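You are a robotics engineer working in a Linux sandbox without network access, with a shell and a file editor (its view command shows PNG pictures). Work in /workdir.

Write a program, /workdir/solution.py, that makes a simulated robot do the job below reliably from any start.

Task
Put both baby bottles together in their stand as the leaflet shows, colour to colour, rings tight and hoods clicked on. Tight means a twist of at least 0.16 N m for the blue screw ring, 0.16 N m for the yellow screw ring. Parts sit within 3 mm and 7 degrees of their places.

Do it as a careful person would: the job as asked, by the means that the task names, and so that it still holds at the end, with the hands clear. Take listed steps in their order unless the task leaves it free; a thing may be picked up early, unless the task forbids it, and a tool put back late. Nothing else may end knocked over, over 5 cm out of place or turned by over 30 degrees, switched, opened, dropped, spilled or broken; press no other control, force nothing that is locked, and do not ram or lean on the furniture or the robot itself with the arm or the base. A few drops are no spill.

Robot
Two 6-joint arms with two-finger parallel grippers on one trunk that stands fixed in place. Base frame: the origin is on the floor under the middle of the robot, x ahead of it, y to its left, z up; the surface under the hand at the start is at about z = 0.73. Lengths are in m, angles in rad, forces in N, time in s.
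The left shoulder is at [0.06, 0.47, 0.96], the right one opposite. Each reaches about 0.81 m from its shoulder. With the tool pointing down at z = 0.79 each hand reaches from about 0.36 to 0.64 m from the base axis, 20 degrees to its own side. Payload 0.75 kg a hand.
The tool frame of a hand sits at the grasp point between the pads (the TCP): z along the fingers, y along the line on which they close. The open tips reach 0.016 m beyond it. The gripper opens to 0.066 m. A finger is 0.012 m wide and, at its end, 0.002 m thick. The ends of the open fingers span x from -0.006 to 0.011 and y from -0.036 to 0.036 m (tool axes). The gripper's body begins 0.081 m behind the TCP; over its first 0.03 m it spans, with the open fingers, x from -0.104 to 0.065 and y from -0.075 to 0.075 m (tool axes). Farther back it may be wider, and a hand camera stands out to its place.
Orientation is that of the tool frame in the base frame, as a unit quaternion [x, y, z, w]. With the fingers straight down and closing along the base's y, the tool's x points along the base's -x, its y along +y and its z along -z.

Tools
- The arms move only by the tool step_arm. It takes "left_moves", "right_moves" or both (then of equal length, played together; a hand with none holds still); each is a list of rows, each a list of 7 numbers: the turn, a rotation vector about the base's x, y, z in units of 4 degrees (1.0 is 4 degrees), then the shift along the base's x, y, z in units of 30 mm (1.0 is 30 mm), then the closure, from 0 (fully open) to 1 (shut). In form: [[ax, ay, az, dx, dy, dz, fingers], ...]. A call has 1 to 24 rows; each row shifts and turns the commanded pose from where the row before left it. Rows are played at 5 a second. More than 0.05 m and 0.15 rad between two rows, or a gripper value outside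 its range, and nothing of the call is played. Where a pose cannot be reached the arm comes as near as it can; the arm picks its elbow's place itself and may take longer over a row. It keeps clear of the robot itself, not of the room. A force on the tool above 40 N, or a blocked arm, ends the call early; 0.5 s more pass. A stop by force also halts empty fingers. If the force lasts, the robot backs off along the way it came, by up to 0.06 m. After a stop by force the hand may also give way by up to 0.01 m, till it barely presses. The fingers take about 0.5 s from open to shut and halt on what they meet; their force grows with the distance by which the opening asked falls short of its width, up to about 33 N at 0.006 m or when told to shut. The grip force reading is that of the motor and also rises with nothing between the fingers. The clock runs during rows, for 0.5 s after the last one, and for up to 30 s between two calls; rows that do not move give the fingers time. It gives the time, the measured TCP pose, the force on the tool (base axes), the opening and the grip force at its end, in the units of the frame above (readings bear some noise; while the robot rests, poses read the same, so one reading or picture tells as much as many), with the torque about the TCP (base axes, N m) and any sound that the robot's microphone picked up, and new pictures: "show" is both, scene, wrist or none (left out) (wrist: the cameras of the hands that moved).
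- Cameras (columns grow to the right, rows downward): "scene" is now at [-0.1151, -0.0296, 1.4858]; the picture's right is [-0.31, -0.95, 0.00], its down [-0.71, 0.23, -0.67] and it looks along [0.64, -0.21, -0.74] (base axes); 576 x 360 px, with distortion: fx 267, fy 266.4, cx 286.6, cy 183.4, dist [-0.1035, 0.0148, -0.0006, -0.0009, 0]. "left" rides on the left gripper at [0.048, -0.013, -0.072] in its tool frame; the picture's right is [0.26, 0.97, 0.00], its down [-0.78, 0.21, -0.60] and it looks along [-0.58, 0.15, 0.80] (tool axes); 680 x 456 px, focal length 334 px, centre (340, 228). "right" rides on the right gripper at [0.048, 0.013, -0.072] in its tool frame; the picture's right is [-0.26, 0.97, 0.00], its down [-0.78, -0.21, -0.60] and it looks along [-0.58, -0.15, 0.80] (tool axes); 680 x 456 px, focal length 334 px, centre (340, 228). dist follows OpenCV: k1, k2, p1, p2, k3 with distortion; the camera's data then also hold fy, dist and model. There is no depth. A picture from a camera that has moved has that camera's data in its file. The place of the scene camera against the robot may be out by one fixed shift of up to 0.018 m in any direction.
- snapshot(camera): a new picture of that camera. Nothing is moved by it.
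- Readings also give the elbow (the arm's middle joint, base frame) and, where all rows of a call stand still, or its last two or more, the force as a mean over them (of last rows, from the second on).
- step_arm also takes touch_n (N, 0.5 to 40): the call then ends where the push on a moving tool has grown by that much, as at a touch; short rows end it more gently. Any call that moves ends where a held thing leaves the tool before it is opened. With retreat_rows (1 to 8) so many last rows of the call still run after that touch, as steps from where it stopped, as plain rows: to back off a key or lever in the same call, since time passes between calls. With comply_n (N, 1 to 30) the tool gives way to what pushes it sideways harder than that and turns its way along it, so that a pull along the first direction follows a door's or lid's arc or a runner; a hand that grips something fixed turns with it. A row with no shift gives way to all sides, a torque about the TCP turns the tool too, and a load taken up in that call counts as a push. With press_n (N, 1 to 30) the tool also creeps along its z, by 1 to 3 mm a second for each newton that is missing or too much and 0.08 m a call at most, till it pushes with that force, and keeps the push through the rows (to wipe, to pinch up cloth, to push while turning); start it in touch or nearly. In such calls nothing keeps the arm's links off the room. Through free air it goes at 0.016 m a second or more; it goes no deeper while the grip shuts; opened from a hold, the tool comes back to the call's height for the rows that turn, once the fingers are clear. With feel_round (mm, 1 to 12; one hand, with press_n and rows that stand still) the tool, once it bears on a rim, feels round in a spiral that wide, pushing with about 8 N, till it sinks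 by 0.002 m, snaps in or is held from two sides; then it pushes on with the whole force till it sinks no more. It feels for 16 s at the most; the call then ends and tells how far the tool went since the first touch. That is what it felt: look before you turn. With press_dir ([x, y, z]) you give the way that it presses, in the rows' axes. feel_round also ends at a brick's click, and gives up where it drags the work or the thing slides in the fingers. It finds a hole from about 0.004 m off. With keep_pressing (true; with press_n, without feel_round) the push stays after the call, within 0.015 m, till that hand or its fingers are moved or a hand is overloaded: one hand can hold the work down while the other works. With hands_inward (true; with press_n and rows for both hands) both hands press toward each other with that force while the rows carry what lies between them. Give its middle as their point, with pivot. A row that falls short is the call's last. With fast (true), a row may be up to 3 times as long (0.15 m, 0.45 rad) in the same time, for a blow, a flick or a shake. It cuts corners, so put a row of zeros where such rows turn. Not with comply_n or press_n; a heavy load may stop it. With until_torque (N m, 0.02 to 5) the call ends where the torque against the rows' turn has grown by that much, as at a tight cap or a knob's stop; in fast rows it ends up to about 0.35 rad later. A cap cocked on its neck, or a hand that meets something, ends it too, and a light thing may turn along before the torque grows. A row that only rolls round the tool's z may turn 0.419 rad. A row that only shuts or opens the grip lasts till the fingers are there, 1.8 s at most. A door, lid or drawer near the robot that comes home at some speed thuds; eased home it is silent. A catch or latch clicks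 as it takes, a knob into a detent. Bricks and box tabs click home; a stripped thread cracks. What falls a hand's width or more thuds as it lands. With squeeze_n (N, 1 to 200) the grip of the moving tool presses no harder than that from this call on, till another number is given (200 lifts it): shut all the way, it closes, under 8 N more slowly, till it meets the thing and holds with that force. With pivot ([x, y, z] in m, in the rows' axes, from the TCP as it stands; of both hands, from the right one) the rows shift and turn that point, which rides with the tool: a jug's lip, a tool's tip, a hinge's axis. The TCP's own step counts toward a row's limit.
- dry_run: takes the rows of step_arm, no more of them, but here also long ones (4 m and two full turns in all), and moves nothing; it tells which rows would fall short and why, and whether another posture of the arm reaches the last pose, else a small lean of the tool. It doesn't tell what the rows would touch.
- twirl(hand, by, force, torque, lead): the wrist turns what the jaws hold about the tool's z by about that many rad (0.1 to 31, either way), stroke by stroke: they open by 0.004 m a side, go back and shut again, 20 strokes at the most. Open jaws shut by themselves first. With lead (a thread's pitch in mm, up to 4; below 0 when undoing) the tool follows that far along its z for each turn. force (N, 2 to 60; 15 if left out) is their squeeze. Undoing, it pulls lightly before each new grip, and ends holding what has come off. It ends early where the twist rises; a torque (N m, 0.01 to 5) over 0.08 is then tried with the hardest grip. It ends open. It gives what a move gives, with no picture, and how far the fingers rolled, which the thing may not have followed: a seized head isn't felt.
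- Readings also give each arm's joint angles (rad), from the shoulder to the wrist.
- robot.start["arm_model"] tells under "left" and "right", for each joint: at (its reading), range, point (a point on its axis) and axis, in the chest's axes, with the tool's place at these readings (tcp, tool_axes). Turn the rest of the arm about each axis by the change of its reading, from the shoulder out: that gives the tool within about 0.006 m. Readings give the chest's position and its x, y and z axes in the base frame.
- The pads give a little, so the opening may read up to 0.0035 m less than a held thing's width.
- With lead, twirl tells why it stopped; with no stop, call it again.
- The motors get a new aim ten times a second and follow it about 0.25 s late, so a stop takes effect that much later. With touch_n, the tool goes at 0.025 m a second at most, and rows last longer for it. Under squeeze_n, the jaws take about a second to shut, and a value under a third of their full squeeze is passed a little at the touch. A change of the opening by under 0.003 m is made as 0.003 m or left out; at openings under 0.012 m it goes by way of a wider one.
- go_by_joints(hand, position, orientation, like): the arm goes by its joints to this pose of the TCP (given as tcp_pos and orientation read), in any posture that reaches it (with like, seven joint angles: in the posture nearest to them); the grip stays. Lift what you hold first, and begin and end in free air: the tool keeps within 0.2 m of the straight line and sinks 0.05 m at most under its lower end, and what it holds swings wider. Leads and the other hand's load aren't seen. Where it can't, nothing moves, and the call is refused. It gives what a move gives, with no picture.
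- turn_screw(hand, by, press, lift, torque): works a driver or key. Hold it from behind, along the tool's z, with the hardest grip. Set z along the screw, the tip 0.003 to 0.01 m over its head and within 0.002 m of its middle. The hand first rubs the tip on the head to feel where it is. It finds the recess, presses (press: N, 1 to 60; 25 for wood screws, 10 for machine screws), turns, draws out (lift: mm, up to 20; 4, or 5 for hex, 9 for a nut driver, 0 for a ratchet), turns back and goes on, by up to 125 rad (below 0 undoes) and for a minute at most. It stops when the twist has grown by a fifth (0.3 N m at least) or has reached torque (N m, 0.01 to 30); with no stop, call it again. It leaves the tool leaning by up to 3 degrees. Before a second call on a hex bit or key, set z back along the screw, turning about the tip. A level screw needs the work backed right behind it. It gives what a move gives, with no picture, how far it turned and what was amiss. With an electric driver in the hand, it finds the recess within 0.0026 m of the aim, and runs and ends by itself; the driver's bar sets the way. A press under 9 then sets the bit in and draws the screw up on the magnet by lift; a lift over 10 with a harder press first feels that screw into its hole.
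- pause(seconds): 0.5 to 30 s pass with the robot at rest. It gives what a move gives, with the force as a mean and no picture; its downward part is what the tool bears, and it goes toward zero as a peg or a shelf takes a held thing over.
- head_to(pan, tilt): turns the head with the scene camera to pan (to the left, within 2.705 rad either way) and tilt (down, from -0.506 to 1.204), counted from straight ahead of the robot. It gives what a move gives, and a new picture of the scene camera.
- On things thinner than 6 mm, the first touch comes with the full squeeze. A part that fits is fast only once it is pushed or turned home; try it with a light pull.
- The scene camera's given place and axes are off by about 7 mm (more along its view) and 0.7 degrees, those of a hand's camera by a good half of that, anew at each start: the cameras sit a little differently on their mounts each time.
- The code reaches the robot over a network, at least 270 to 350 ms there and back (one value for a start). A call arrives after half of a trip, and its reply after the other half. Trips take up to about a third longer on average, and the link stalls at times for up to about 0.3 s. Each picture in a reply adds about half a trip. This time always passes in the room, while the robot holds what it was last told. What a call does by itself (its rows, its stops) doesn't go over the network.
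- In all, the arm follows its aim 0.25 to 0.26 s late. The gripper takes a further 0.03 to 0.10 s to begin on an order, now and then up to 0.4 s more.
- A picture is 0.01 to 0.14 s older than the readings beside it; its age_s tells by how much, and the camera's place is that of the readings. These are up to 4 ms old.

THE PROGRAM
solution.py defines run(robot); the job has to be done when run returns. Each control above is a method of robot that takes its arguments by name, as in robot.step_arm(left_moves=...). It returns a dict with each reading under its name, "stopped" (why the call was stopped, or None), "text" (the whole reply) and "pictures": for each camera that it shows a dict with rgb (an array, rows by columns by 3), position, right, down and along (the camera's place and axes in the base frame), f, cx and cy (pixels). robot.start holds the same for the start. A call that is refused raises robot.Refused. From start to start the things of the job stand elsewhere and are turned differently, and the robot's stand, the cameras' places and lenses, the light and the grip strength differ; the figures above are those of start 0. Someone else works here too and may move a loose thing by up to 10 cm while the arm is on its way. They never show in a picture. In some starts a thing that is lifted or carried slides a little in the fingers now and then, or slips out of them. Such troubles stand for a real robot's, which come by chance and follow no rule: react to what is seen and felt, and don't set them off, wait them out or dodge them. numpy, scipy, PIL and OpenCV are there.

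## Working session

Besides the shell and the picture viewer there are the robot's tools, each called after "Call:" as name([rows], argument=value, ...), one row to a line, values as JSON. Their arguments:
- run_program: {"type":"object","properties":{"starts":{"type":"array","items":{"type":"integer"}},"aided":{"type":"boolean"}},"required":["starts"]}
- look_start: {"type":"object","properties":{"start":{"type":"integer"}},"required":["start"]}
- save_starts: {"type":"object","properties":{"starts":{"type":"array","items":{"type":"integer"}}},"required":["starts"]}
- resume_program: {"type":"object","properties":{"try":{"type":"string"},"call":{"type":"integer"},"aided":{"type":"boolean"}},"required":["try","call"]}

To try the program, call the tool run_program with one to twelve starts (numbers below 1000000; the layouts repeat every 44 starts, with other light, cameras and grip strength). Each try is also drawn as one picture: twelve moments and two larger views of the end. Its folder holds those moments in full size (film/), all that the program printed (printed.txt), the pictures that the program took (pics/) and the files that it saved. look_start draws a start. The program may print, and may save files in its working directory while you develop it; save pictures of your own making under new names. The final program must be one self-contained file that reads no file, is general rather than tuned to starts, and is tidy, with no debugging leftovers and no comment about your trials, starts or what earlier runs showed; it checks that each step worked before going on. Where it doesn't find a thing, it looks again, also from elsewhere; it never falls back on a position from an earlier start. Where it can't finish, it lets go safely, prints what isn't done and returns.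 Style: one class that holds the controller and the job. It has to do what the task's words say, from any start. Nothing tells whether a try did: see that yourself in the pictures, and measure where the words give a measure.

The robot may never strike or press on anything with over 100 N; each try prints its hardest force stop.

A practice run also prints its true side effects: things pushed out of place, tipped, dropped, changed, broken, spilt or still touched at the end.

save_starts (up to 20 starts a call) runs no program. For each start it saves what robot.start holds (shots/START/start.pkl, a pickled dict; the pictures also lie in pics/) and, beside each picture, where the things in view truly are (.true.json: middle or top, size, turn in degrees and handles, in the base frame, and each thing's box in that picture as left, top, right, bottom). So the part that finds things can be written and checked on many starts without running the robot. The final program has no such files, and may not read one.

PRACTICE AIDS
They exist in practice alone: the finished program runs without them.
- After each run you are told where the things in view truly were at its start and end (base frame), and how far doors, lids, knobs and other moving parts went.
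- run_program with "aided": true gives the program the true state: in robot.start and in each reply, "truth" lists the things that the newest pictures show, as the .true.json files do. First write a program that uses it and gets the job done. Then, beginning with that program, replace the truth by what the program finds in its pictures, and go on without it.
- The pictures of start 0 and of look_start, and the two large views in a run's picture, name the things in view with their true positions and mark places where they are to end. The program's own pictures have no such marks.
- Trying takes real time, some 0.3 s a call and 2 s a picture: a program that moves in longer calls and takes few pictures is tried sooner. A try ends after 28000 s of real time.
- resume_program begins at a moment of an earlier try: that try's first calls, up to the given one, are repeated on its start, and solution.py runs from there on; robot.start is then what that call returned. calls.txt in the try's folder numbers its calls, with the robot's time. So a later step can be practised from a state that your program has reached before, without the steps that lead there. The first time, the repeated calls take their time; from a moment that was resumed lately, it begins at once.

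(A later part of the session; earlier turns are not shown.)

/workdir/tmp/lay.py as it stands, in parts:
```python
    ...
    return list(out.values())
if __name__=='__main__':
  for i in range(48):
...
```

```bash
cd /workdir; cat > solution.py <<'E'
import numpy as np, os, sys, time, pickle
from scipy.spatial.transform import Rotation as Rot
def run(robot):
    print(os.getcwd(), os.listdir('.'), sys.version, os.path.exists('/workdir/tmp'))
    print([a for a in dir(robot) if not a.startswith('_')])
    last=robot.start
    print(last.keys())
    def go(h,p,R,g=0,show=None):
        nonlocal last
        p0=np.array(last[h+'_tcp_pos']);R0=Rot.from_quat(last[h+'_orientation'])
        dp=np.array(p)-p0; dr=(R*R0.inv()).as_rotvec()
        n=int(max(1,np.ceil(np.linalg.norm(dp)/0.03),np.ceil(np.linalg.norm(dr)/0.12)))
        row=list(np.degrees(dr)/4/n)+list(dp/0.03/n)+[g]
        kw={h+'_moves':[row]*n}
        if show: kw['show']=show
        t=time.time()
        last=robot.step_arm(**kw)
        print('---',h,p,'real',time.time()-t); print(last['text']); 
        if 'truth' in last: print(len(last['truth']))
    D=Rot.from_quat([0,1,0,0])
    go('right',[0.35,-0.45,1.05],D)
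    go('left',[0.45,-0.12,1.0],Rot.from_euler('y',-25,degrees=True)*D,show='both')
    go('left',[0.52,-0.15,0.98],Rot.from_euler('y',-40,degrees=True)*D,show='wrist')
    go('left',[0.40,-0.12,0.92],D,show='wrist')
    go('left',[0.339,-0.103,0.86],D,show='wrist')
    go('left',[0.333,-0.008,0.86],D,show='wrist')
    go('left',[0.333,-0.008,0.80],D,show='wrist')
    go('left',[0.333,-0.008,0.80],D,g=1,show='wrist')
    go('left',[0.333,-0.008,0.92],D,show='wrist')
    go('left',[0.466,-0.013,0.92],D,show='both')
    print(last.keys()); print(last['truth'])
E
```

```text
(no output)
```

Call:
run_program(starts=[0], aided=true)

```text
start 0: the program ran to its end; ended at 16 s after 10 calls; force stops 0; side effects: none; picture: runs/005_start0/film.png
truly, at the start (base frame, m): blue baby bottle middle [0.466, -0.013, 0.796], turned -61.0 degrees; bottle teat middle [0.339, -0.103, 0.764], turned 94.0 degrees; yellow baby bottle middle [0.465, -0.388, 0.796], turned 48.0 degrees; bottle teat middle [0.551, -0.147, 0.764], turned -139.0 degrees; blue screw ring middle [0.313, -0.388, 0.75], turned 42.0 degrees; blue bottle hood middle [0.43, 0.067, 0.764], turned 90.0 degrees; yellow screw ring middle [0.333, -0.008, 0.75], turned 71.0 degrees; yellow bottle hood middle [0.431, -0.49, 0.754], turned 66.0 degrees; green draining board middle [0.42, -0.165, 0.735], turned -90.0 degrees; bottle stand middle [0.45, -0.165, 0.759], turned -90.0 degrees
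truly, at the end (base frame, m): blue baby bottle middle [0.466, -0.013, 0.796], turned -61.0 degrees; bottle teat middle [0.339, -0.103, 0.764], turned 94.0 degrees; yellow baby bottle middle [0.465, -0.388, 0.796], turned 48.0 degrees; bottle teat middle [0.551, -0.147, 0.764], turned -139.0 degrees; blue screw ring middle [0.313, -0.388, 0.75], turned 42.0 degrees; blue bottle hood middle [0.43, 0.067, 0.764], turned 90.0 degrees; yellow screw ring middle [0.333, -0.008, 0.75], turned 71.0 degrees; yellow bottle hood middle [0.431, -0.49, 0.754], turned 66.0 degrees; bottle stand middle [0.45, -0.165, 0.759], turned -90.0 degrees; green draining board middle [0.42, -0.165, 0.735], turned -90.0 degrees; bottle leaflet middle [0.731, -0.093, 0.863], turned -87.0 degrees
6]
right_gripper_width: 0.066
right_finger_force: 0.0
right_joint angles: [0.073, -0.223, 0.0, 1.852, 0.003, 1.517, 0.072]
right_elbow: [0.0511, -0.4709, 1.266]
left joints allow a turn about the tool's z of: [4.014, -2.094]
chest position: [-0.0001, 0.0001, 0.9601]
chest axes: [[1.0, 0.0, 0.0], [0.0, 1.0, 0.0], [0.0, 0.0, 1.0]]
head pan, tilt: [-0.311, 0.834]
11
dict_keys(['stopped', 'text', 't', 'left_tcp_pos', 'left_orientation', 'left_ft_force', 'left_ft_torque', 'left_gripper_width', 'left_finger_force', 'left_joint angles', 'left_elbow', 'left hand out of reach, approached as far as the arm can', 'right_tcp_pos', 'right_orientation', 'right_ft_force', 'right_ft_torque', 'right_gripper_width', 'right_finger_force', 'right_joint angles', 'right_elbow', "left joints allow a turn about the tool's z of", 'chest position', 'chest axes', 'head pan, tilt', 'truth', 'pictures'])
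[{'name': 'blue baby bottle', 'centre': [0.466, -0.013, 0.796], 'size': [0.054, 0.054, 0.112], 'yaw': -61.0, 'tilt': 0, 'foot_top_z': [0.74, 0.852]}, {'name': 'bottle teat', 'centre': [0.339, -0.103, 0.764], 'size': [0.043, 0.043, 0.049], 'yaw': 94.0, 'tilt': 0, 'foot_top_z': [0.74, 0.789]}, {'name': 'yellow baby bottle', 'centre': [0.465, -0.388, 0.796], 'size': [0.054, 0.054, 0.112], 'yaw': 48.0, 'tilt': 0, 'foot_top_z': [0.74, 0.852]}, {'name': 'bottle teat', 'centre': [0.551, -0.147, 0.764], 'size': [0.043, 0.043, 0.049], 'yaw': -139.0, 'tilt': 0, 'foot_top_z': [0.74, 0.789]}, {'name': 'blue screw ring', 'centre': [0.313, -0.388, 0.75], 'size': [0.054, 0.054, 0.021], 'yaw': 42.0, 'tilt': 0, 'foot_top_z': [0.74, 0.761]}, {'name': 'blue bottle hood', 'centre': [0.43, 0.067, 0.764], 'size': [0.053, 0.053, 0.048], 'yaw': 90.0, 'tilt': 0, 'foot_top_z': [0.74, 0.787]}, {'name': 'yellow screw ring', 'centre': [0.333, -0.008, 0.75], 'size': [0.054, 0.054, 0.021], 'yaw': 71.0, 'tilt': 0, 'foot_top_z': [0.74, 0.761]}, {'name': 'yellow bottle hood', 'centre': [0.431, -0.49, 0.754], 'size': [0.053, 0.053, 0.048], 'yaw': 66.0, 'tilt': 0, 'foot_top_z': [0.73, 0.777]}, {'name': 'bottle stand', 'centre': [0.45, -0.165, 0.759], 'size': [0.2, 0.09, 0.038], 'yaw': -90.0, 'tilt': 0, 'foot_top_z': [0.74, 0.778]}, {'name': 'green draining board', 'centre': [0.42, -0.165, 0.735], 'size': [0.56, 0.3, 0.01], 'yaw': -90.0, 'tilt': 0, 'foot_top_z': [0.73, 0.74]}, {'name': 'bottle leaflet', 'centre': [0.731, -0.093, 0.863], 'size': [0.42, 0.193, 0.265], 'yaw': -87.0, 'tilt': 0, 'foot_top_z': [0.73, 0.995]}]
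```

```bash
cd /workdir; ls -R runs/005_start0; cat runs/005_start0/calls.txt; grep -v -E "^(right_|chest|head)" runs/005_start0/printed.txt | cut -c1-400
```

```text
runs/005_start0:
calls.txt
film
film.png
pics
printed.txt
solution.py

runs/005_start0/film:
00_0s.png
01_0s.png
02_3s.png
03_3s.png
04_9s.png
05_9s.png
06_14s.png
07_14s.png
08_16s.png
09_16s.png
10_16s.png
11_16s.png

runs/005_start0/pics:
000_left.json
000_left.png
000_right.json
000_right.png
000_scene.json
000_scene.png
002_left.json
002_left.png
002_scene.json
002_scene.png
003_left.json
003_left.png
004_left.json
004_left.png
005_left.json
005_left.png
006_left.json
006_left.png
008_left.json
008_left.png
009_left.json
009_left.png
010_left.json
010_left.png
012_left.json
012_left.png
012_scene.json
012_scene.png
1 1.7 s step_arm
2 2.9 s step_arm
3 4.4 s step_arm
4 5.6 s step_arm
5 6.9 s step_arm
6 8.9 s step_arm
7 10.4 s step_arm
8 12.1 s step_arm
9 14.2 s step_arm
10 15.8 s step_arm
/workdir/runs/005_start0 ['.link', 'solution.py', 'printed.txt', 'pics'] 3.13.15 (main, Aug  5 2026, 12:25:43) [GCC 15.3.0] True
['Refused', 'start']
dict_keys(['stopped', 'text', 't', 'left_tcp_pos', 'left_orientation', 'left_ft_force', 'left_ft_torque', 'left_gripper_width', 'left_finger_force', 'left_joint angles', 'left_elbow', 'right_tcp_pos', 'right_orientation', 'right_ft_force', 'right_ft_torque', 'right_gripper_width', 'right_finger_force', 'right_joint angles', 'right_elbow', 'chest position', 'chest axes', 'head pan, tilt', 'truth', 
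--- right [0.35, -0.45, 1.05] real 1.8150291442871094
t: 1.7
left_tcp_pos: [0.2843, -0.0375, 0.9496]
left_orientation: [0.004, 1.0, 0.014, -0.006]
left_ft_force: [-2.6, 7.8, -1.6]
left_ft_torque: [-0.07, 0.03, -0.01]
left_gripper_width: 0.066
left_finger_force: 0.0
left_joint angles: [1.155, 0.836, 0.0, 0.627, 0.0, 1.709, 1.147]
left_elbow: [0.166, 0.2302, 1.1171]
right joints allow a turn about the tool's z of: [2.967, -2.967]
10
--- left [0.45, -0.12, 1.0] real 2.338209390640259
t: 2.9
left_tcp_pos: [0.3012, -0.0503, 0.9584]
left_orientation: [0.003, 1.0, 0.006, 0.022]
left_ft_force: [-2.7, 4.3, 0.2]
left_ft_torque: [-0.05, 0.05, 0.04]
left_gripper_width: 0.066
left_finger_force: 0.0
left_joint angles: [1.154, 1.0, 0.0, 0.281, -0.049, 1.854, 1.133]
left_elbow: [0.176, 0.21, 1.0719]
left hand out of reach, approached as far as the arm can: row 1 (row 1: the arm is stretched; short by 0.004 m and 0.0 rad)
left joints allow a turn about the tool's z of: [4.189, -1.92]
10
--- left [0.52, -0.15, 0.98] real 2.114724636077881
t: 4.4
left_tcp_pos: [0.3038, -0.0501, 0.9567]
left_orientation: [0.004, 1.0, 0.007, 0.026]
left_ft_force: [-2.4, 5.3, 0.4]
left_ft_torque: [-0.1, -0.01, 0.05]
left_gripper_width: 0.066
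left_finger_force: 0.0
left_joint angles: [1.15, 1.011, 0.0, 0.264, -0.054, 1.859, 1.127]
left_elbow: [0.1769, 0.2086, 1.069]
left hand out of reach, approached as far as the arm can: row 1 (row 1: the arm is stretched; short by 0.024 m and 0.07 rad)
left joints allow a turn about the tool's z of: [4.189, -1.92]
10
--- left [0.4, -0.12, 0.92] real 1.8518452644348145
t: 5.6
left_tcp_pos: [0.3051, -0.05, 0.9566]
left_orientation: [0.004, 1.0, 0.007, 0.026]
left_ft_force: [-1.9, 3.8, 0.3]
left_ft_torque: [-0.08, 0.01, 0.06]
left_gripper_width: 0.066
left_finger_force: 0.1
left_joint angles: [1.148, 1.021, 0.0, 0.246, -0.054, 1.866, 1.124]
left_elbow: [0.1772, 0.2081, 1.0659]
left hand out of reach, approached as far as the arm can: row 1 (row 1: the arm is stretched; short by 0.024 m and 0.017 rad)
left joints allow a turn about the tool's z of: [4.189, -1.92]
11
--- left [0.339, -0.103, 0.86] real 1.9731435775756836
t: 6.9
left_tcp_pos: [0.307, -0.0528, 0.9466]
left_orientation: [0.004, 1.0, 0.007, 0.026]
left_ft_force: [-1.6, 2.5, 1.0]
left_ft_torque: [-0.09, 0.01, 0.07]
left_gripper_width: 0.066
left_finger_force: 0.1
left_joint angles: [1.147, 1.045, 0.0, 0.229, -0.054, 1.857, 1.122]
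left_elbow: [0.179, 0.2058, 1.059]
left hand out of reach, approached as far as the arm can: row 1 (row 1: the arm is stretched; short by 0.021 m and 0.017 rad)
left joints allow a turn about the tool's z of: [4.189, -1.92]
11
--- left [0.333, -0.008, 0.86] real 2.457111120223999
t: 8.9
left_tcp_pos: [0.3331, -0.002, 0.8522]
left_orientation: [-0.002, 1.0, 0.006, -0.003]
left_ft_force: [4.5, -9.8, -1.8]
left_ft_torque: [-0.01, -0.02, 0.09]
left_gripper_width: 0.066
left_finger_force: 0.0
left_joint angles: [1.047, 0.803, 0.0, 1.014, 0.0, 1.337, 1.052]
left_elbow: [0.1891, 0.2469, 1.125]
left joints allow a turn about the tool's z of: [4.014, -1.92]
11
--- left [0.333, -0.008, 0.8] real 2.207491636276245
t: 10.4
left_tcp_pos: [0.3375, -0.0097, 0.8162]
left_orientation: [-0.002, 1.0, -0.011, 0.006]
left_ft_force: [-0.6, 0.7, 1.9]
left_ft_torque: [0.08, 0.04, 0.08]
left_gripper_width: 0.066
left_finger_force: 0.0
left_joint angles: [1.045, 0.852, 0.0, 1.047, 0.002, 1.218, 1.049]
left_elbow: [0.1931, 0.2409, 1.1129]
left joints allow a turn about the tool's z of: [4.014, -1.92]
11
--- left [0.333, -0.008, 0.8] real 2.0898239612579346
t: 12.1
left_tcp_pos: [0.3317, -0.0064, 0.7964]
left_orientation: [-0.001, 1.0, 0.004, -0.005]
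left_ft_force: [-4.1, 8.5, 0.6]
left_ft_torque: [-0.03, -0.07, 0.04]
left_gripper_width: 0.0
left_finger_force: 25.5
left_joint angles: [1.051, 0.888, 0.0, 1.047, 0.007, 1.216, 1.049]
left_elbow: [0.194, 0.2351, 1.1031]
left joints allow a turn about the tool's z of: [4.014, -1.92]
11
--- left [0.333, -0.008, 0.92] real 2.4945173263549805
t: 14.2
left_tcp_pos: [0.3325, -0.0076, 0.9012]
left_orientation: [0.002, 1.0, 0.011, -0.006]
left_ft_force: [-0.3, 0.9, -4.1]
left_ft_torque: [-0.11, -0.02, -0.03]
left_gripper_width: 0.0658
left_finger_force: 0.0
left_joint angles: [1.052, 0.796, 0.0, 0.864, 0.002, 1.506, 1.049]
left_elbow: [0.1871, 0.2479, 1.1268]
left joints allow a turn about the tool's z of: [4.014, -1.92]
11
--- left [0.466, -0.013, 0.92] real 2.5639631748199463
t: 15.8
left_tcp_pos: [0.3892, -0.0137, 0.9238]
left_orientation: [-0.001, 1.0, -0.004, 0.004]
left_ft_force: [-2.1, 2.7, 0.3]
left_ft_torque: [-0.04, 0.0, 0.02]
left_gripper_width: 0.0658
left_finger_force: 0.1
left_joint angles: [0.974, 1.079, 0.0, 0.241, 0.0, 1.812, 0.974]
left_elbow: [0.225, 0.228, 1.0492]
left hand out of reach, approached as far as the arm can: row 3 (row 3: the arm is stretched; short by 0.025 m and 0.0 rad)
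left joints allow a turn about the tool's z of: [4.014, -2.094]
11
dict_keys(['stopped', 'text', 't', 'left_tcp_pos', 'left_orientation', 'left_ft_force', 'left_ft_torque', 'left_gripper_width', 'left_finger_force', 'left_joint angles', 'left_elbow', 'left hand out of reach, approached as far as the arm can', 'right_tcp_pos', 'right_orientation', 'right_ft_force', 'right_ft_torque', 'right_gripper_width', 'right_finger_force', 'right_joint angles', 'right_elbow',
[{'name': 'blue baby bottle', 'centre': [0.466, -0.013, 0.796], 'size': [0.054, 0.054, 0.112], 'yaw': -61.0, 'tilt': 0, 'foot_top_z': [0.74, 0.852]}, {'name': 'bottle teat', 'centre': [0.339, -0.103, 0.764], 'size': [0.043, 0.043, 0.049], 'yaw': 94.0, 'tilt': 0, 'foot_top_z': [0.74, 0.789]}, {'name': 'yellow baby bottle', 'centre': [0.465, -0.388, 0.796], 'size': [0.054, 0.054, 0.112], 'yaw': 48.0
```

View /workdir/runs/005_start0/film.png

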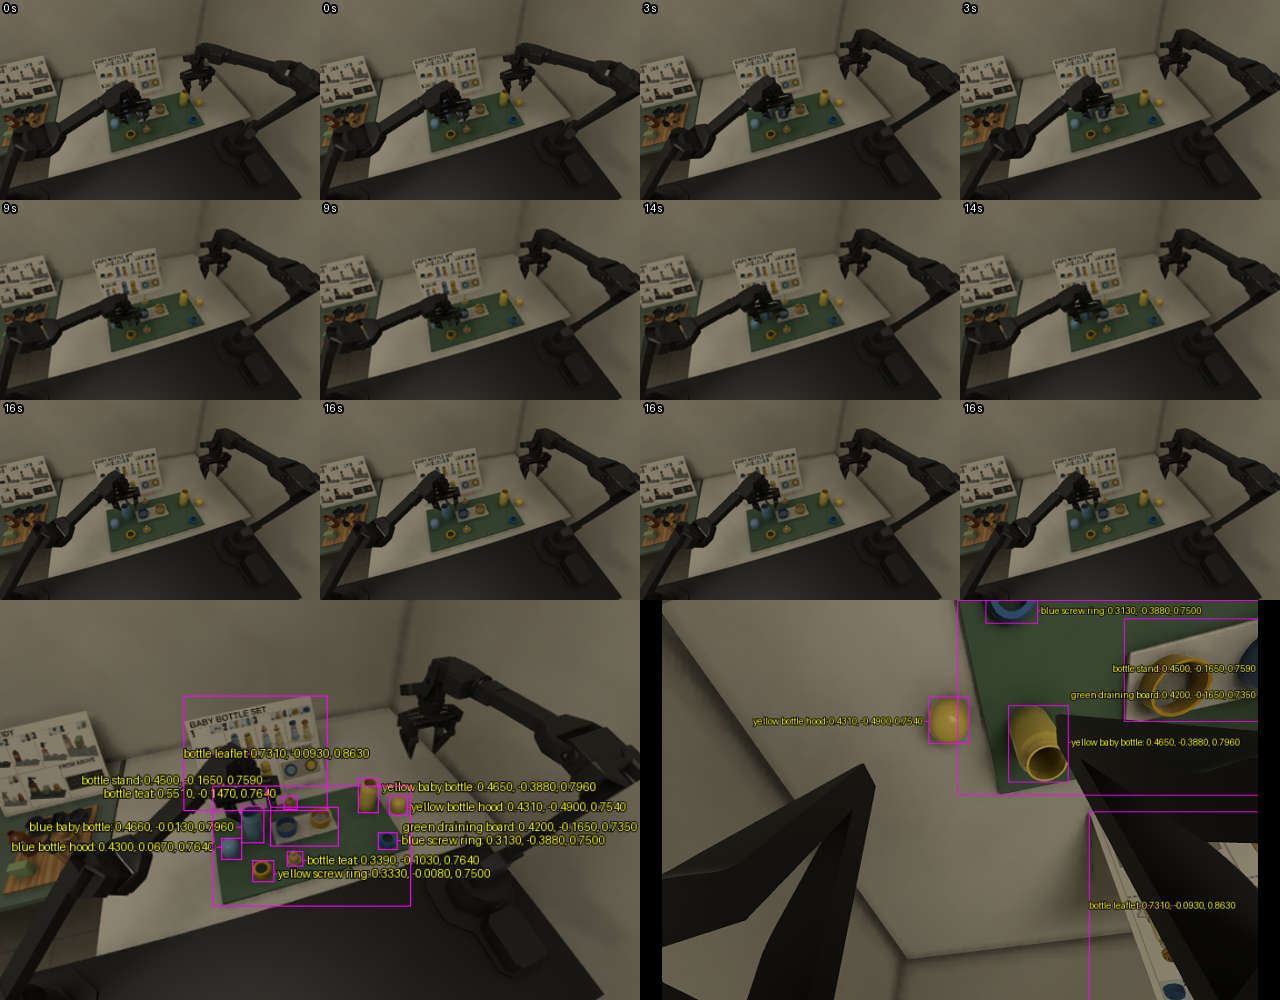

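```bash
cd /workdir; mkdir -p dev; cat > dev/base.py <<'E'
import numpy as np, time, pickle
from scipy.spatial.transform import Rotation as Rot
SH={'left':np.array([0.06,0.47,0.96]),'right':np.array([0.06,-0.47,0.96])}
DOWN=Rot.from_quat([0,1,0,0])
def pose_R(h,p,lean,yaw=None,roll=0):
    "lean outward (deg) in the direction yaw (default: radial)"
    if yaw is None: yaw=np.degrees(np.arctan2(p[1]-SH[h][1],p[0]-SH[h][0]))
    return Rot.from_euler('z',yaw,degrees=True)*Rot.from_euler('y',-lean,degrees=True)*DOWN*Rot.from_euler('z',roll,degrees=True)
def reach(h,p,R): return np.linalg.norm(np.array(p)-0.2*R.as_matrix()[:,2]-SH[h])
class Arm:
    def __init__(s,robot):
        s.r=robot; s.last=robot.start; s.log=[]
        s.cp={h:np.array(s.last[h+'_tcp_pos']) for h in SH}
        s.cR={h:Rot.from_quat(s.last[h+'_orientation']) for h in SH}
        s.g={h:0 for h in SH}
    def pos(s,h): return np.array(s.last[h+'_tcp_pos'])
    def rot(s,h): return Rot.from_quat(s.last[h+'_orientation'])
    def rec(s,r,tag=''):
        s.last=r
        d={k:v for k,v in r.items()}
        d['cmd']={h:(s.cp[h].copy(),s.cR[h].as_quat()) for h in SH}; d['tag']=tag
        s.log.append(d)
        return r
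    def go(s,h,p,R=None,g=None,v=0.03,still=0,tag='',quiet=False,**kw):
        if g is not None: s.g[h]=g
        if R is None: R=s.cR[h]
        p=np.array(p,float)
        dp=p-s.cp[h]; dr=(R*s.cR[h].inv()).as_rotvec()
        n=int(max(1,np.ceil(np.linalg.norm(dp)/v-1e-6),np.ceil(np.linalg.norm(dr)/0.12)))
        row=list(np.degrees(dr)/4/n)+list(dp/0.03/n)+[s.g[h]]
        rows=[row]*n+[[0]*6+[s.g[h]]]*still
        s.cp[h]=p; s.cR[h]=R
        while len(rows)>24:
            s.r.step_arm(**{h+'_moves':rows[:24]}); rows=rows[24:]
        r=s.rec(s.r.step_arm(**{h+'_moves':rows},**kw),tag)
        if not quiet: s.say(h,tag)
        return r
    def say(s,h,tag=''):
        r=s.last
        extra=[l for l in r['text'].split('\n') if not l.startswith(('left_','right_','chest','head','t:')) and 'joints allow' not in l]
        print(f"{tag} t={r['t']} {h} cmd{np.round(s.cp[h],4)} reach {reach(h,s.cp[h],s.cR[h]):.3f} err_mm{np.round((s.pos(h)-s.cp[h])*1000,1)} rot{np.round(np.degrees((s.rot(h)*s.cR[h].inv()).as_rotvec()),1)} F{r[h+'_ft_force']} T{r[h+'_ft_torque']} w{r[h+'_gripper_width']} gf{r[h+'_finger_force']} {r['stopped']} {extra}")
    def save(s): pickle.dump([s.r.start]+s.log,open('log.pkl','wb'))
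E
cat > solution.py <<'E'
import sys; sys.path.insert(0,'/workdir/dev')
from base import *
def run(robot):
    a=Arm(robot)
    a.go('left',[0.33,0.22,1.0],pose_R('left',[0.33,0.22,1.0],10))
    h='right'
    def look(p,lean,yaw=None,**k):
        a.go(h,p,pose_R(h,p,lean,yaw),still=2,show='wrist',**k)
    look([0.40,-0.30,1.0],20)
    look([0.50,-0.12,1.0],40,yaw=15,g=0)
    look([0.50,-0.12,1.0],40,yaw=15,g=1)
    look([0.55,-0.05,1.0],45,yaw=20,g=0)
    look([0.55,-0.18,1.0],45,yaw=15,g=0)
    look([0.42,-0.215,0.95],0)
    look([0.42,-0.215,0.85],0)
    look([0.42,-0.215,0.85],30)
    look([0.42,-0.115,0.85],30)
    look([0.33,-0.11,0.85],0)
    look([0.33,-0.11,0.81],0)
    look([0.32,-0.12,0.80],40)
    look([0.313,-0.388,0.87],0)
    look([0.313,-0.388,0.79],0)
    look([0.30,-0.388,0.79],35)
    look([0.36,-0.47,0.90],0)
    look([0.42,-0.49,0.82],0)
    look([0.40,-0.49,0.80],35)
    look([0.40,-0.40,0.92],0)
    look([0.465,-0.388,0.90],0)
    look([0.44,-0.392,0.90],35)
    look([0.39,-0.40,0.87],45)
    a.save()
E
```

```text
(no output)
```

Call:
run_program(starts=[0], aided=true)

```text
start 0: the program ran to its end; ended at 52 s after 23 calls; force stops 2, the hardest at 48 N; side effects: none; picture: runs/006_start0/film.png
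truly, at the start (base frame, m): blue baby bottle middle [0.466, -0.013, 0.796], turned -61.0 degrees; bottle teat middle [0.339, -0.103, 0.764], turned 94.0 degrees; yellow baby bottle middle [0.465, -0.388, 0.796], turned 48.0 degrees; bottle teat middle [0.551, -0.147, 0.764], turned -139.0 degrees; blue screw ring middle [0.313, -0.388, 0.75], turned 42.0 degrees; blue bottle hood middle [0.43, 0.067, 0.764], turned 90.0 degrees; yellow screw ring middle [0.333, -0.008, 0.75], turned 71.0 degrees; yellow bottle hood middle [0.431, -0.49, 0.754], turned 66.0 degrees; green draining board middle [0.42, -0.165, 0.735], turned -90.0 degrees; bottle stand middle [0.45, -0.165, 0.759], turned -90.0 degrees
truly, at the end (base frame, m): blue baby bottle middle [0.48, 0.001, 0.796], turned -61.0 degrees; bottle teat middle [0.352, -0.088, 0.764], turned 94.0 degrees; yellow baby bottle middle [0.477, -0.374, 0.796], turned 47.0 degrees; bottle teat middle [0.564, -0.133, 0.764], turned -139.0 degrees; blue screw ring middle [0.325, -0.373, 0.75], turned 42.0 degrees; blue bottle hood middle [0.444, 0.081, 0.764], turned 90.0 degrees; yellow screw ring middle [0.347, 0.007, 0.75], turned 71.0 degrees; yellow bottle hood middle [0.431, -0.49, 0.754], turned 66.0 degrees; bottle stand middle [0.463, -0.151, 0.759], turned -90.0 degrees; green draining board middle [0.433, -0.151, 0.735], turned -90.0 degrees; bottle leaflet middle [0.731, -0.093, 0.863], turned -87.0 degrees
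ght cmd[ 0.3   -0.388  0.79 ] reach 0.139 err_mm[ 18.5 231.8 -19.7] rot[  4.9 -30.3  29.2] F[2.7, 1.8, 4.6] T[0.09, 0.19, 0.01] w0.0658 gf0.1 None ["right hand out of reach, approached as far as the arm can: row 6 (row 6: the arm would meet the robot's body; short by 0.002 m and 0.087 rad)", 'stops so far: 1, the hardest at 42 N']
 t=39.5 right cmd[ 0.36 -0.47  0.9 ] reach 0.331 err_mm[ -7.5 243.2 -58.7] rot[ 12.2 -35.9  32.8] F[-1.8, 1.2, -2.1] T[0.0, -0.11, -0.04] w0.0658 gf0.0 None ["right hand out of reach, approached as far as the arm can: row 5 (row 5: the arm can't take that pose from this posture; short by 0.007 m and 0.035 rad)", 'stops so far: 1, the hardest at 42 N']
 t=41.8 right cmd[ 0.42 -0.49  0.82] reach 0.366 err_mm[ -5.5 245.1 -50.9] rot[ 10.6 -36.8  32.7] F[-4.2, -1.4, 3.5] T[-0.04, 0.08, 0.0] w0.0658 gf0.1 None ['stops so far: 1, the hardest at 42 N']
 t=44.4 right cmd[ 0.4  -0.49  0.8 ] reach 0.226 err_mm[ 11.4 254.3 -21.9] rot[ -8.5 -36.9  33.3] F[-2.6, -1.7, 6.4] T[-0.57, 0.88, 0.06] w0.0658 gf0.0 stopped in row 8 (right hand): the force on the tool passed its limit at 48 N (the readings are from after the stop); the commanded pose is now the measured one ['stops so far: 2, the hardest at 48 N', 'stopped in row 8 (right hand): the force on the tool passed its limit at 48 N (the readings are from after the stop); the commanded pose is now the measured one']
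 t=47.1 right cmd[ 0.4  -0.4   0.92] reach 0.382 err_mm[  6.7 251.7 -36.8] rot[ 20.5 -32.1  30.2] F[-2.7, 1.1, -3.6] T[0.0, -0.1, -0.01] w0.0658 gf0.1 None ['stops so far: 2, the hardest at 48 N']
 t=49.2 right cmd[ 0.465 -0.388  0.9  ] reach 0.436 err_mm[  7.2 253.2 -30.9] rot[ 21.  -33.1  30.3] F[-5.0, -3.0, 1.8] T[0.05, -0.02, -0.08] w0.0658 gf0.0 None ['stops so far: 2, the hardest at 48 N']
 t=50.6 right cmd[ 0.44  -0.392  0.9  ] reach 0.292 err_mm[ 32.1 255.9 -35.8] rot[ 3.6 -8.8 32.6] F[5.9, 4.3, -3.1] T[0.03, 0.04, 0.02] w0.0658 gf0.1 None ["right hand out of reach, approached as far as the arm can: row 2 (row 2: the arm can't take that pose from this posture; short by 0.004 m and 0.07 rad)", 'stops so far: 2, the hardest at 48 N']
 t=52.0 right cmd[ 0.39 -0.4   0.87] reach 0.203 err_mm[ 80.  262.1  -7.1] rot[-0.9 -0.5 32. ] F[5.3, 3.0, -3.2] T[0.04, 0.03, 0.06] w0.0658 gf0.1 None ["right hand out of reach, approached as far as the arm can: row 1 (row 1: the arm can't take that pose from this posture; short by 0.026 m and 0.07 rad)", 'stops so far: 2, the hardest at 48 N']
```

```bash
cd /workdir; cut -c1-420 runs/006_start0/printed.txt | head -16; ls runs/006_start0/pics | grep png | tr '\n' ' '; cat > dev/mont.py <<'E'
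import sys, cv2, numpy as np
def mont(files,out='/workdir/tmp/m.png',cols=3,scale=1.0,flip=True,gain=1.4,labels=None):
    ims=[]
    for i,f in enumerate(files):
        im=cv2.imread(f) if isinstance(f,str) else f
        if flip and im.shape[1]==680: im=im[::-1,::-1]
        im=cv2.resize(im,(int(680*scale),int(456*scale)),interpolation=cv2.INTER_AREA if scale<1 else cv2.INTER_CUBIC)
        im=np.clip(im*gain,0,255).astype(np.uint8)
        lab=labels[i] if labels else (f.split('/')[-1] if isinstance(f,str) else '')
        cv2.putText(im,lab,(5,15),0,0.5,(0,255,255),1)
        ims.append(im)
    while len(ims)%cols: ims.append(np.zeros_like(ims[0]))
    cv2.imwrite(out,np.vstack([np.hstack(ims[i:i+cols]) for i in range(0,len(ims),cols)]))
if __name__=='__main__':
    mont(sys.argv[3:],cols=int(sys.argv[1]),scale=float(sys.argv[2]))
E
python3 dev/mont.py 3 0.9 $(ls runs/006_start0/pics/*right.png | sed -n 2,13p)
```

```text
 t=2.5 left cmd[0.33 0.22 1.  ] reach 0.409 err_mm[ 1.9 -0.7  4.5] rot[-0.5  1.3 -0. ] F[5.5, -4.7, 2.0] T[0.04, 0.06, 0.05] w0.066 gf0.0 None []
 t=4.9 right cmd[ 0.4 -0.3  1. ] reach 0.386 err_mm[-4.  -0.2 -0.1] rot[0.2 0.  0.1] F[-1.3, 0.9, 0.4] T[-0.07, 0.08, -0.04] w0.066 gf0.2 None []
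 t=7.8 right cmd[ 0.5  -0.12  1.  ] reach 0.487 err_mm[ 1.7 -5.4 -5.7] rot[-0.6  0.4 -0.1] F[-3.3, -3.4, 0.0] T[-0.02, 0.08, 0.0] w0.066 gf0.0 None []
 t=9.8 right cmd[ 0.5  -0.12  1.  ] reach 0.487 err_mm[ 1.6 -4.4 -6. ] rot[-0.3  0.5 -0.2] F[-3.2, -3.1, -0.4] T[0.0, 0.08, -0.07] w0.0 gf25.6 None []
 t=11.9 right cmd[ 0.55 -0.05  1.  ] reach 0.546 err_mm[  2.4  -2.5 -11.1] rot[-0.6  0.9 -0.3] F[-7.7, -7.5, -1.5] T[0.09, -0.05, 0.01] w0.0658 gf0.0 None []
 t=14.3 right cmd[ 0.55 -0.18  1.  ] reach 0.471 err_mm[  1.    2.6 -17.1] rot[-0.8  1.   0.4] F[5.8, 4.4, -1.0] T[0.04, -0.02, 0.04] w0.0658 gf0.1 None []
 t=17.4 right cmd[ 0.42  -0.215  0.95 ] reach 0.480 err_mm[-3.7 -3.4 -3. ] rot[ 0.1  0.5 -0.1] F[-6.9, -3.9, -1.8] T[0.05, -0.08, -0.04] w0.0658 gf0.1 None []
 t=19.6 right cmd[ 0.42  -0.215  0.85 ] reach 0.450 err_mm[-0.7 -1.1  2.8] rot[ 0.4 -0.1 -0.1] F[1.8, 0.2, 2.8] T[-0.05, 0.07, -0.08] w0.0658 gf0.1 None []
 t=22.0 right cmd[ 0.42  -0.215  0.85 ] reach 0.347 err_mm[-3.3 -0.9 -7.4] rot[-0.1  1.   0.4] F[4.1, 3.1, -2.1] T[-0.03, 0.09, -0.03] w0.0658 gf0.2 None []
 t=24.3 right cmd[ 0.42  -0.115  0.85 ] reach 0.410 err_mm[-2.5 -5.3 -5.5] rot[-0.   0.6 -0. ] F[-4.1, -4.3, 1.2] T[0.06, -0.05, -0.01] w0.0658 gf0.0 None []
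 t=26.8 right cmd[ 0.33 -0.11  0.85] reach 0.459 err_mm[-1.3 -5.5 -4.7] rot[ 0.1  0.6 -0.4] F[-4.2, -5.8, 0.1] T[0.06, -0.06, -0.03] w0.0658 gf0.1 None []
 t=28.6 right cmd[ 0.33 -0.11  0.81] reach 0.453 err_mm[ 2.  -1.4  0.4] rot[ 0.7  0.1 -0.3] F[1.1, 0.7, 2.6] T[-0.1, 0.02, -0.03] w0.0658 gf0.1 None []
 t=31.5 right cmd[ 0.32 -0.12  0.8 ] reach 0.308 err_mm[ 0.6 -2.7 -4.4] rot[-1.   0.8  0.2] F[2.2, 3.1, -2.5] T[-0.13, 0.03, 0.02] w0.0658 gf0.1 None []
 t=33.0 right cmd[ 0.313 -0.388  0.87 ] reach 0.288 err_mm[  2.9 221.4 -63.1] rot[ 18.9 -26.2  28.2] F[2.6, 4.0, -3.4] T[0.07, -0.05, 0.01] w0.0658 gf0.0 None ["right hand out of reach, approached as far as the arm can: row 2 (row 2: the arm can't take that pose from this posture; short by 0.007 m and 0.017 rad)"]
 t=35.1 right cmd[ 0.313 -0.388  0.79 ] reach 0.268 err_mm[ 13.2 231.4 -25.8] rot[ 21.5 -29.8  28.7] F[4.3, 4.3, -2.3] T[0.14, -0.19, 0.12] w0.0658 gf0.0 stopped in row 5 (right hand): the force on the tool passed its limit at 42 N (the readings are from after the stop); the commanded pose is now the measured one ['stops so far: 1, the hardest at 42 N', 'stopped in row 5 (right hand): the force on the tool passed its
 t=37.4 right cmd[ 0.3   -0.388  0.79 ] reach 0.139 err_mm[ 18.5 231.8 -19.7] rot[  4.9 -30.3  29.2] F[2.7, 1.8, 4.6] T[0.09, 0.19, 0.01] w0.0658 gf0.1 None ["right hand out of reach, approached as far as the arm can: row 6 (row 6: the arm would meet the robot's body; short by 0.002 m and 0.087 rad)", 'stops so far: 1, the hardest at 42 N']
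000_left.png 000_right.png 000_scene.png 002_right.png 003_right.png 005_right.png 006_right.png 007_right.png 009_right.png 010_right.png 012_right.png 013_right.png 014_right.png 016_right.png 017_right.png 018_right.png 020_right.png 021_right.png 022_right.png 024_right.png 025_right.png 026_right.png 028_right.png 029_right.png 030_right.png 
```

View /workdir/tmp/m.png

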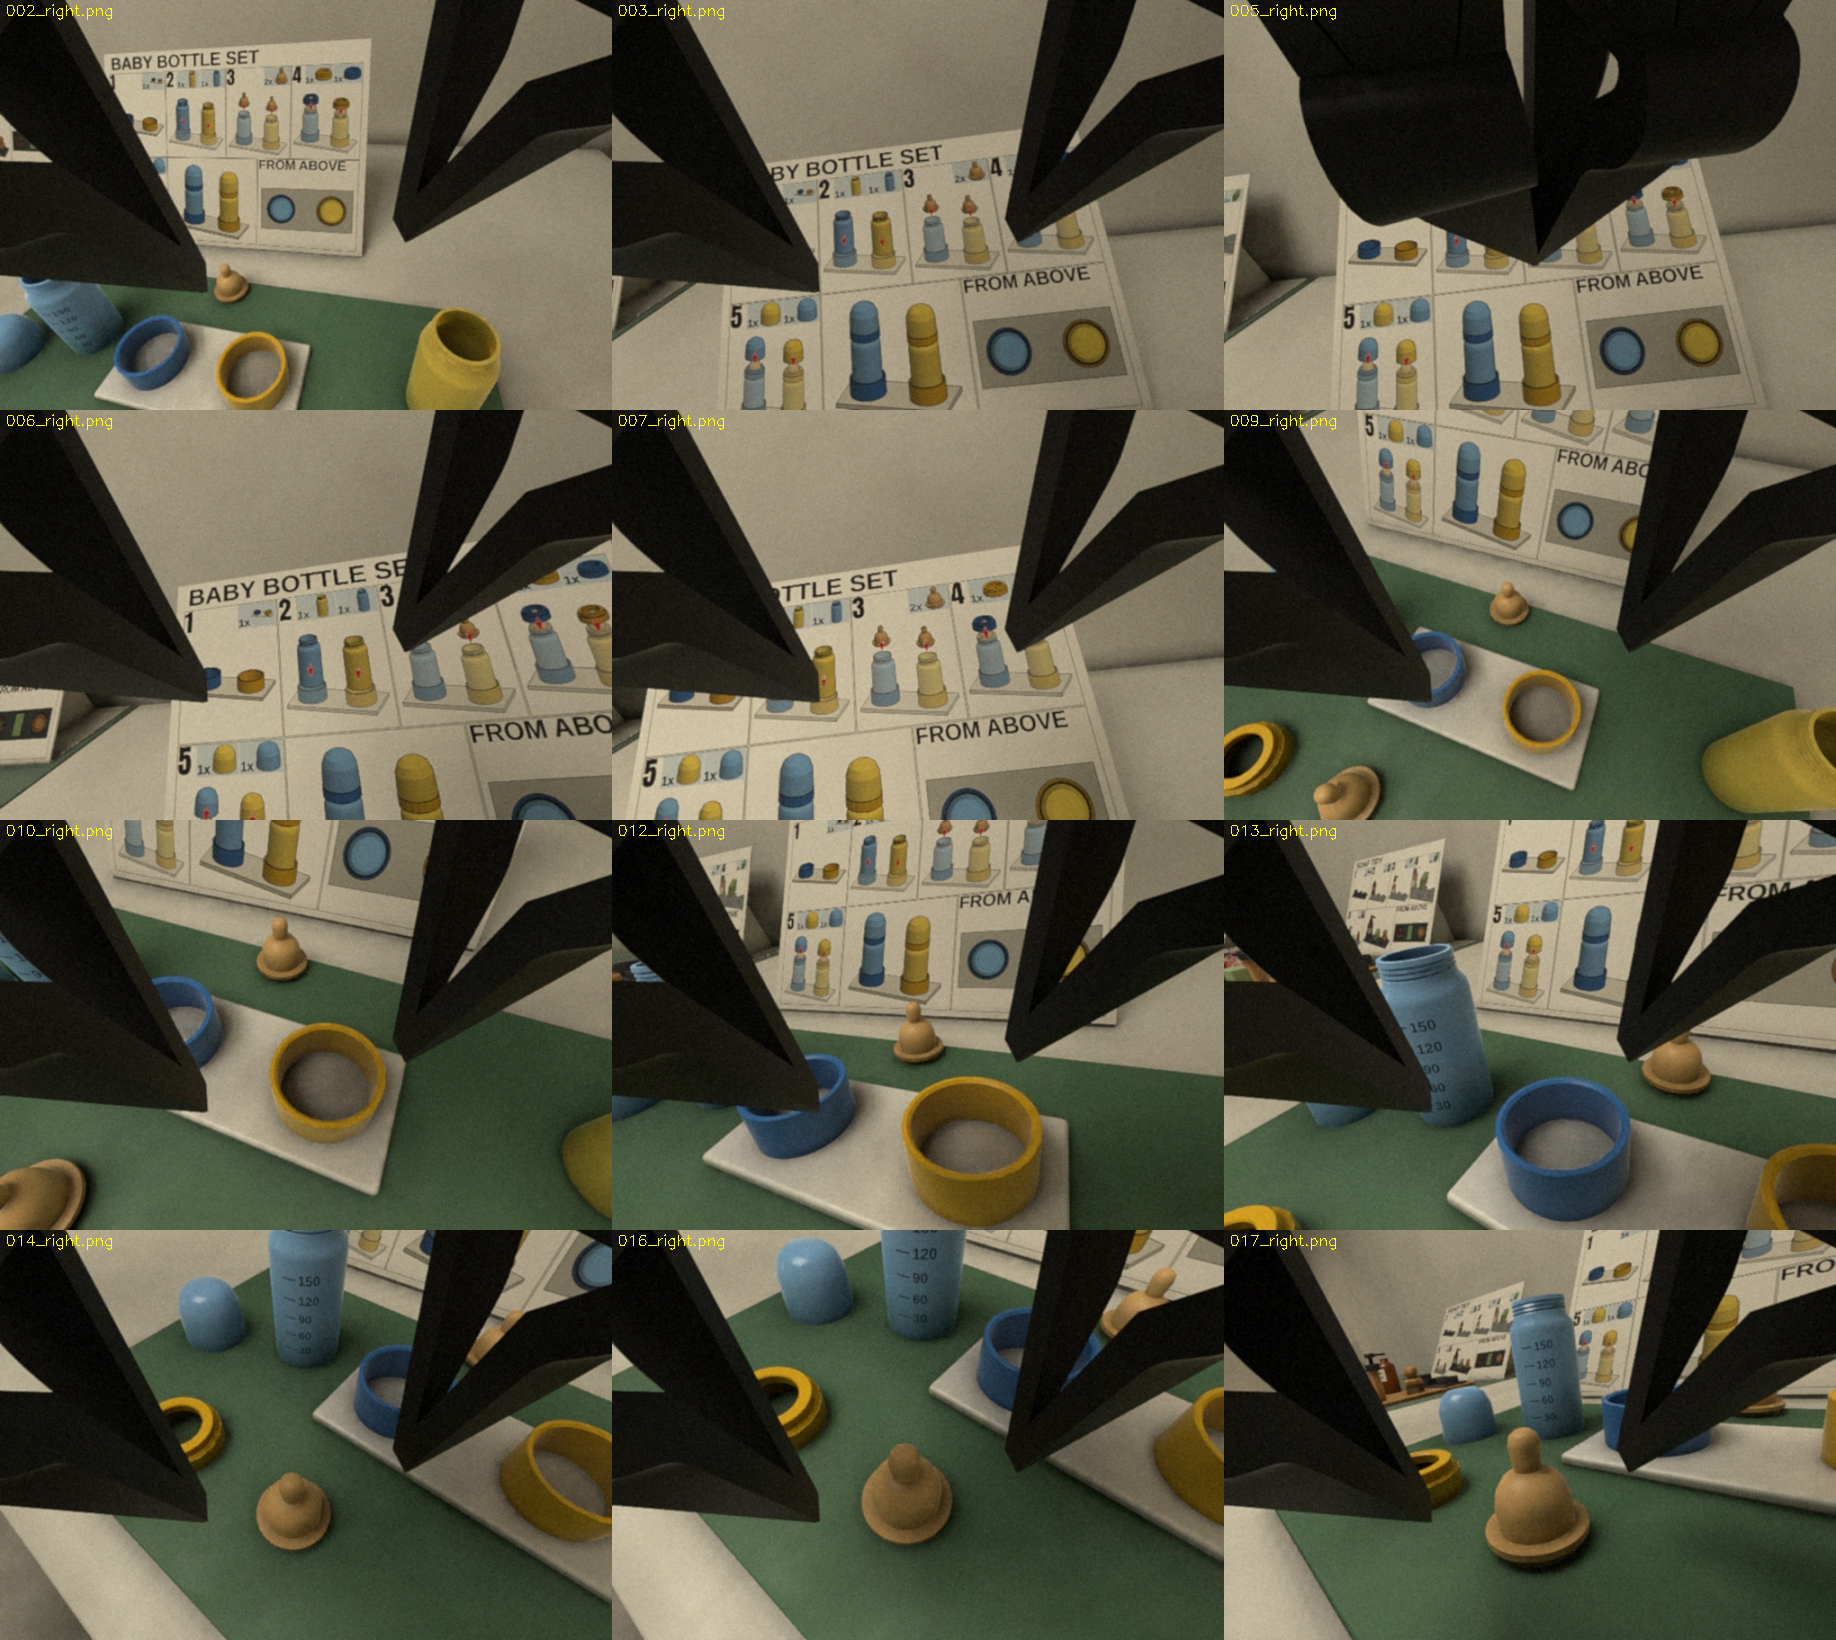

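```bash
cd /workdir; python3 -c "
import cv2, numpy as np
def crop(f,x,y,w,h,s):
    im=cv2.imread(f)[::-1,::-1]
    c=im[y:y+h,x:x+w]
    return np.clip(cv2.resize(c,None,fx=s,fy=s,interpolation=cv2.INTER_CUBIC)*1.6,0,255).astype(np.uint8)
P='runs/006_start0/pics/'
a=crop(P+'017_right.png',260,200,160,190,4)
b=crop(P+'013_right.png',150,120,160,190,4)
c=crop('runs/005_start0/pics/009_left.png',250,200,240,256,3)
c=cv2.resize(c,(640,760))
cv2.imwrite('tmp/a.png',np.hstack([a,b,c]))
"; python3 dev/mont.py 3 0.9 runs/005_start0/pics/00[689]_left.png runs/005_start0/pics/01[02]_left.png
```

```text
(no output)
```

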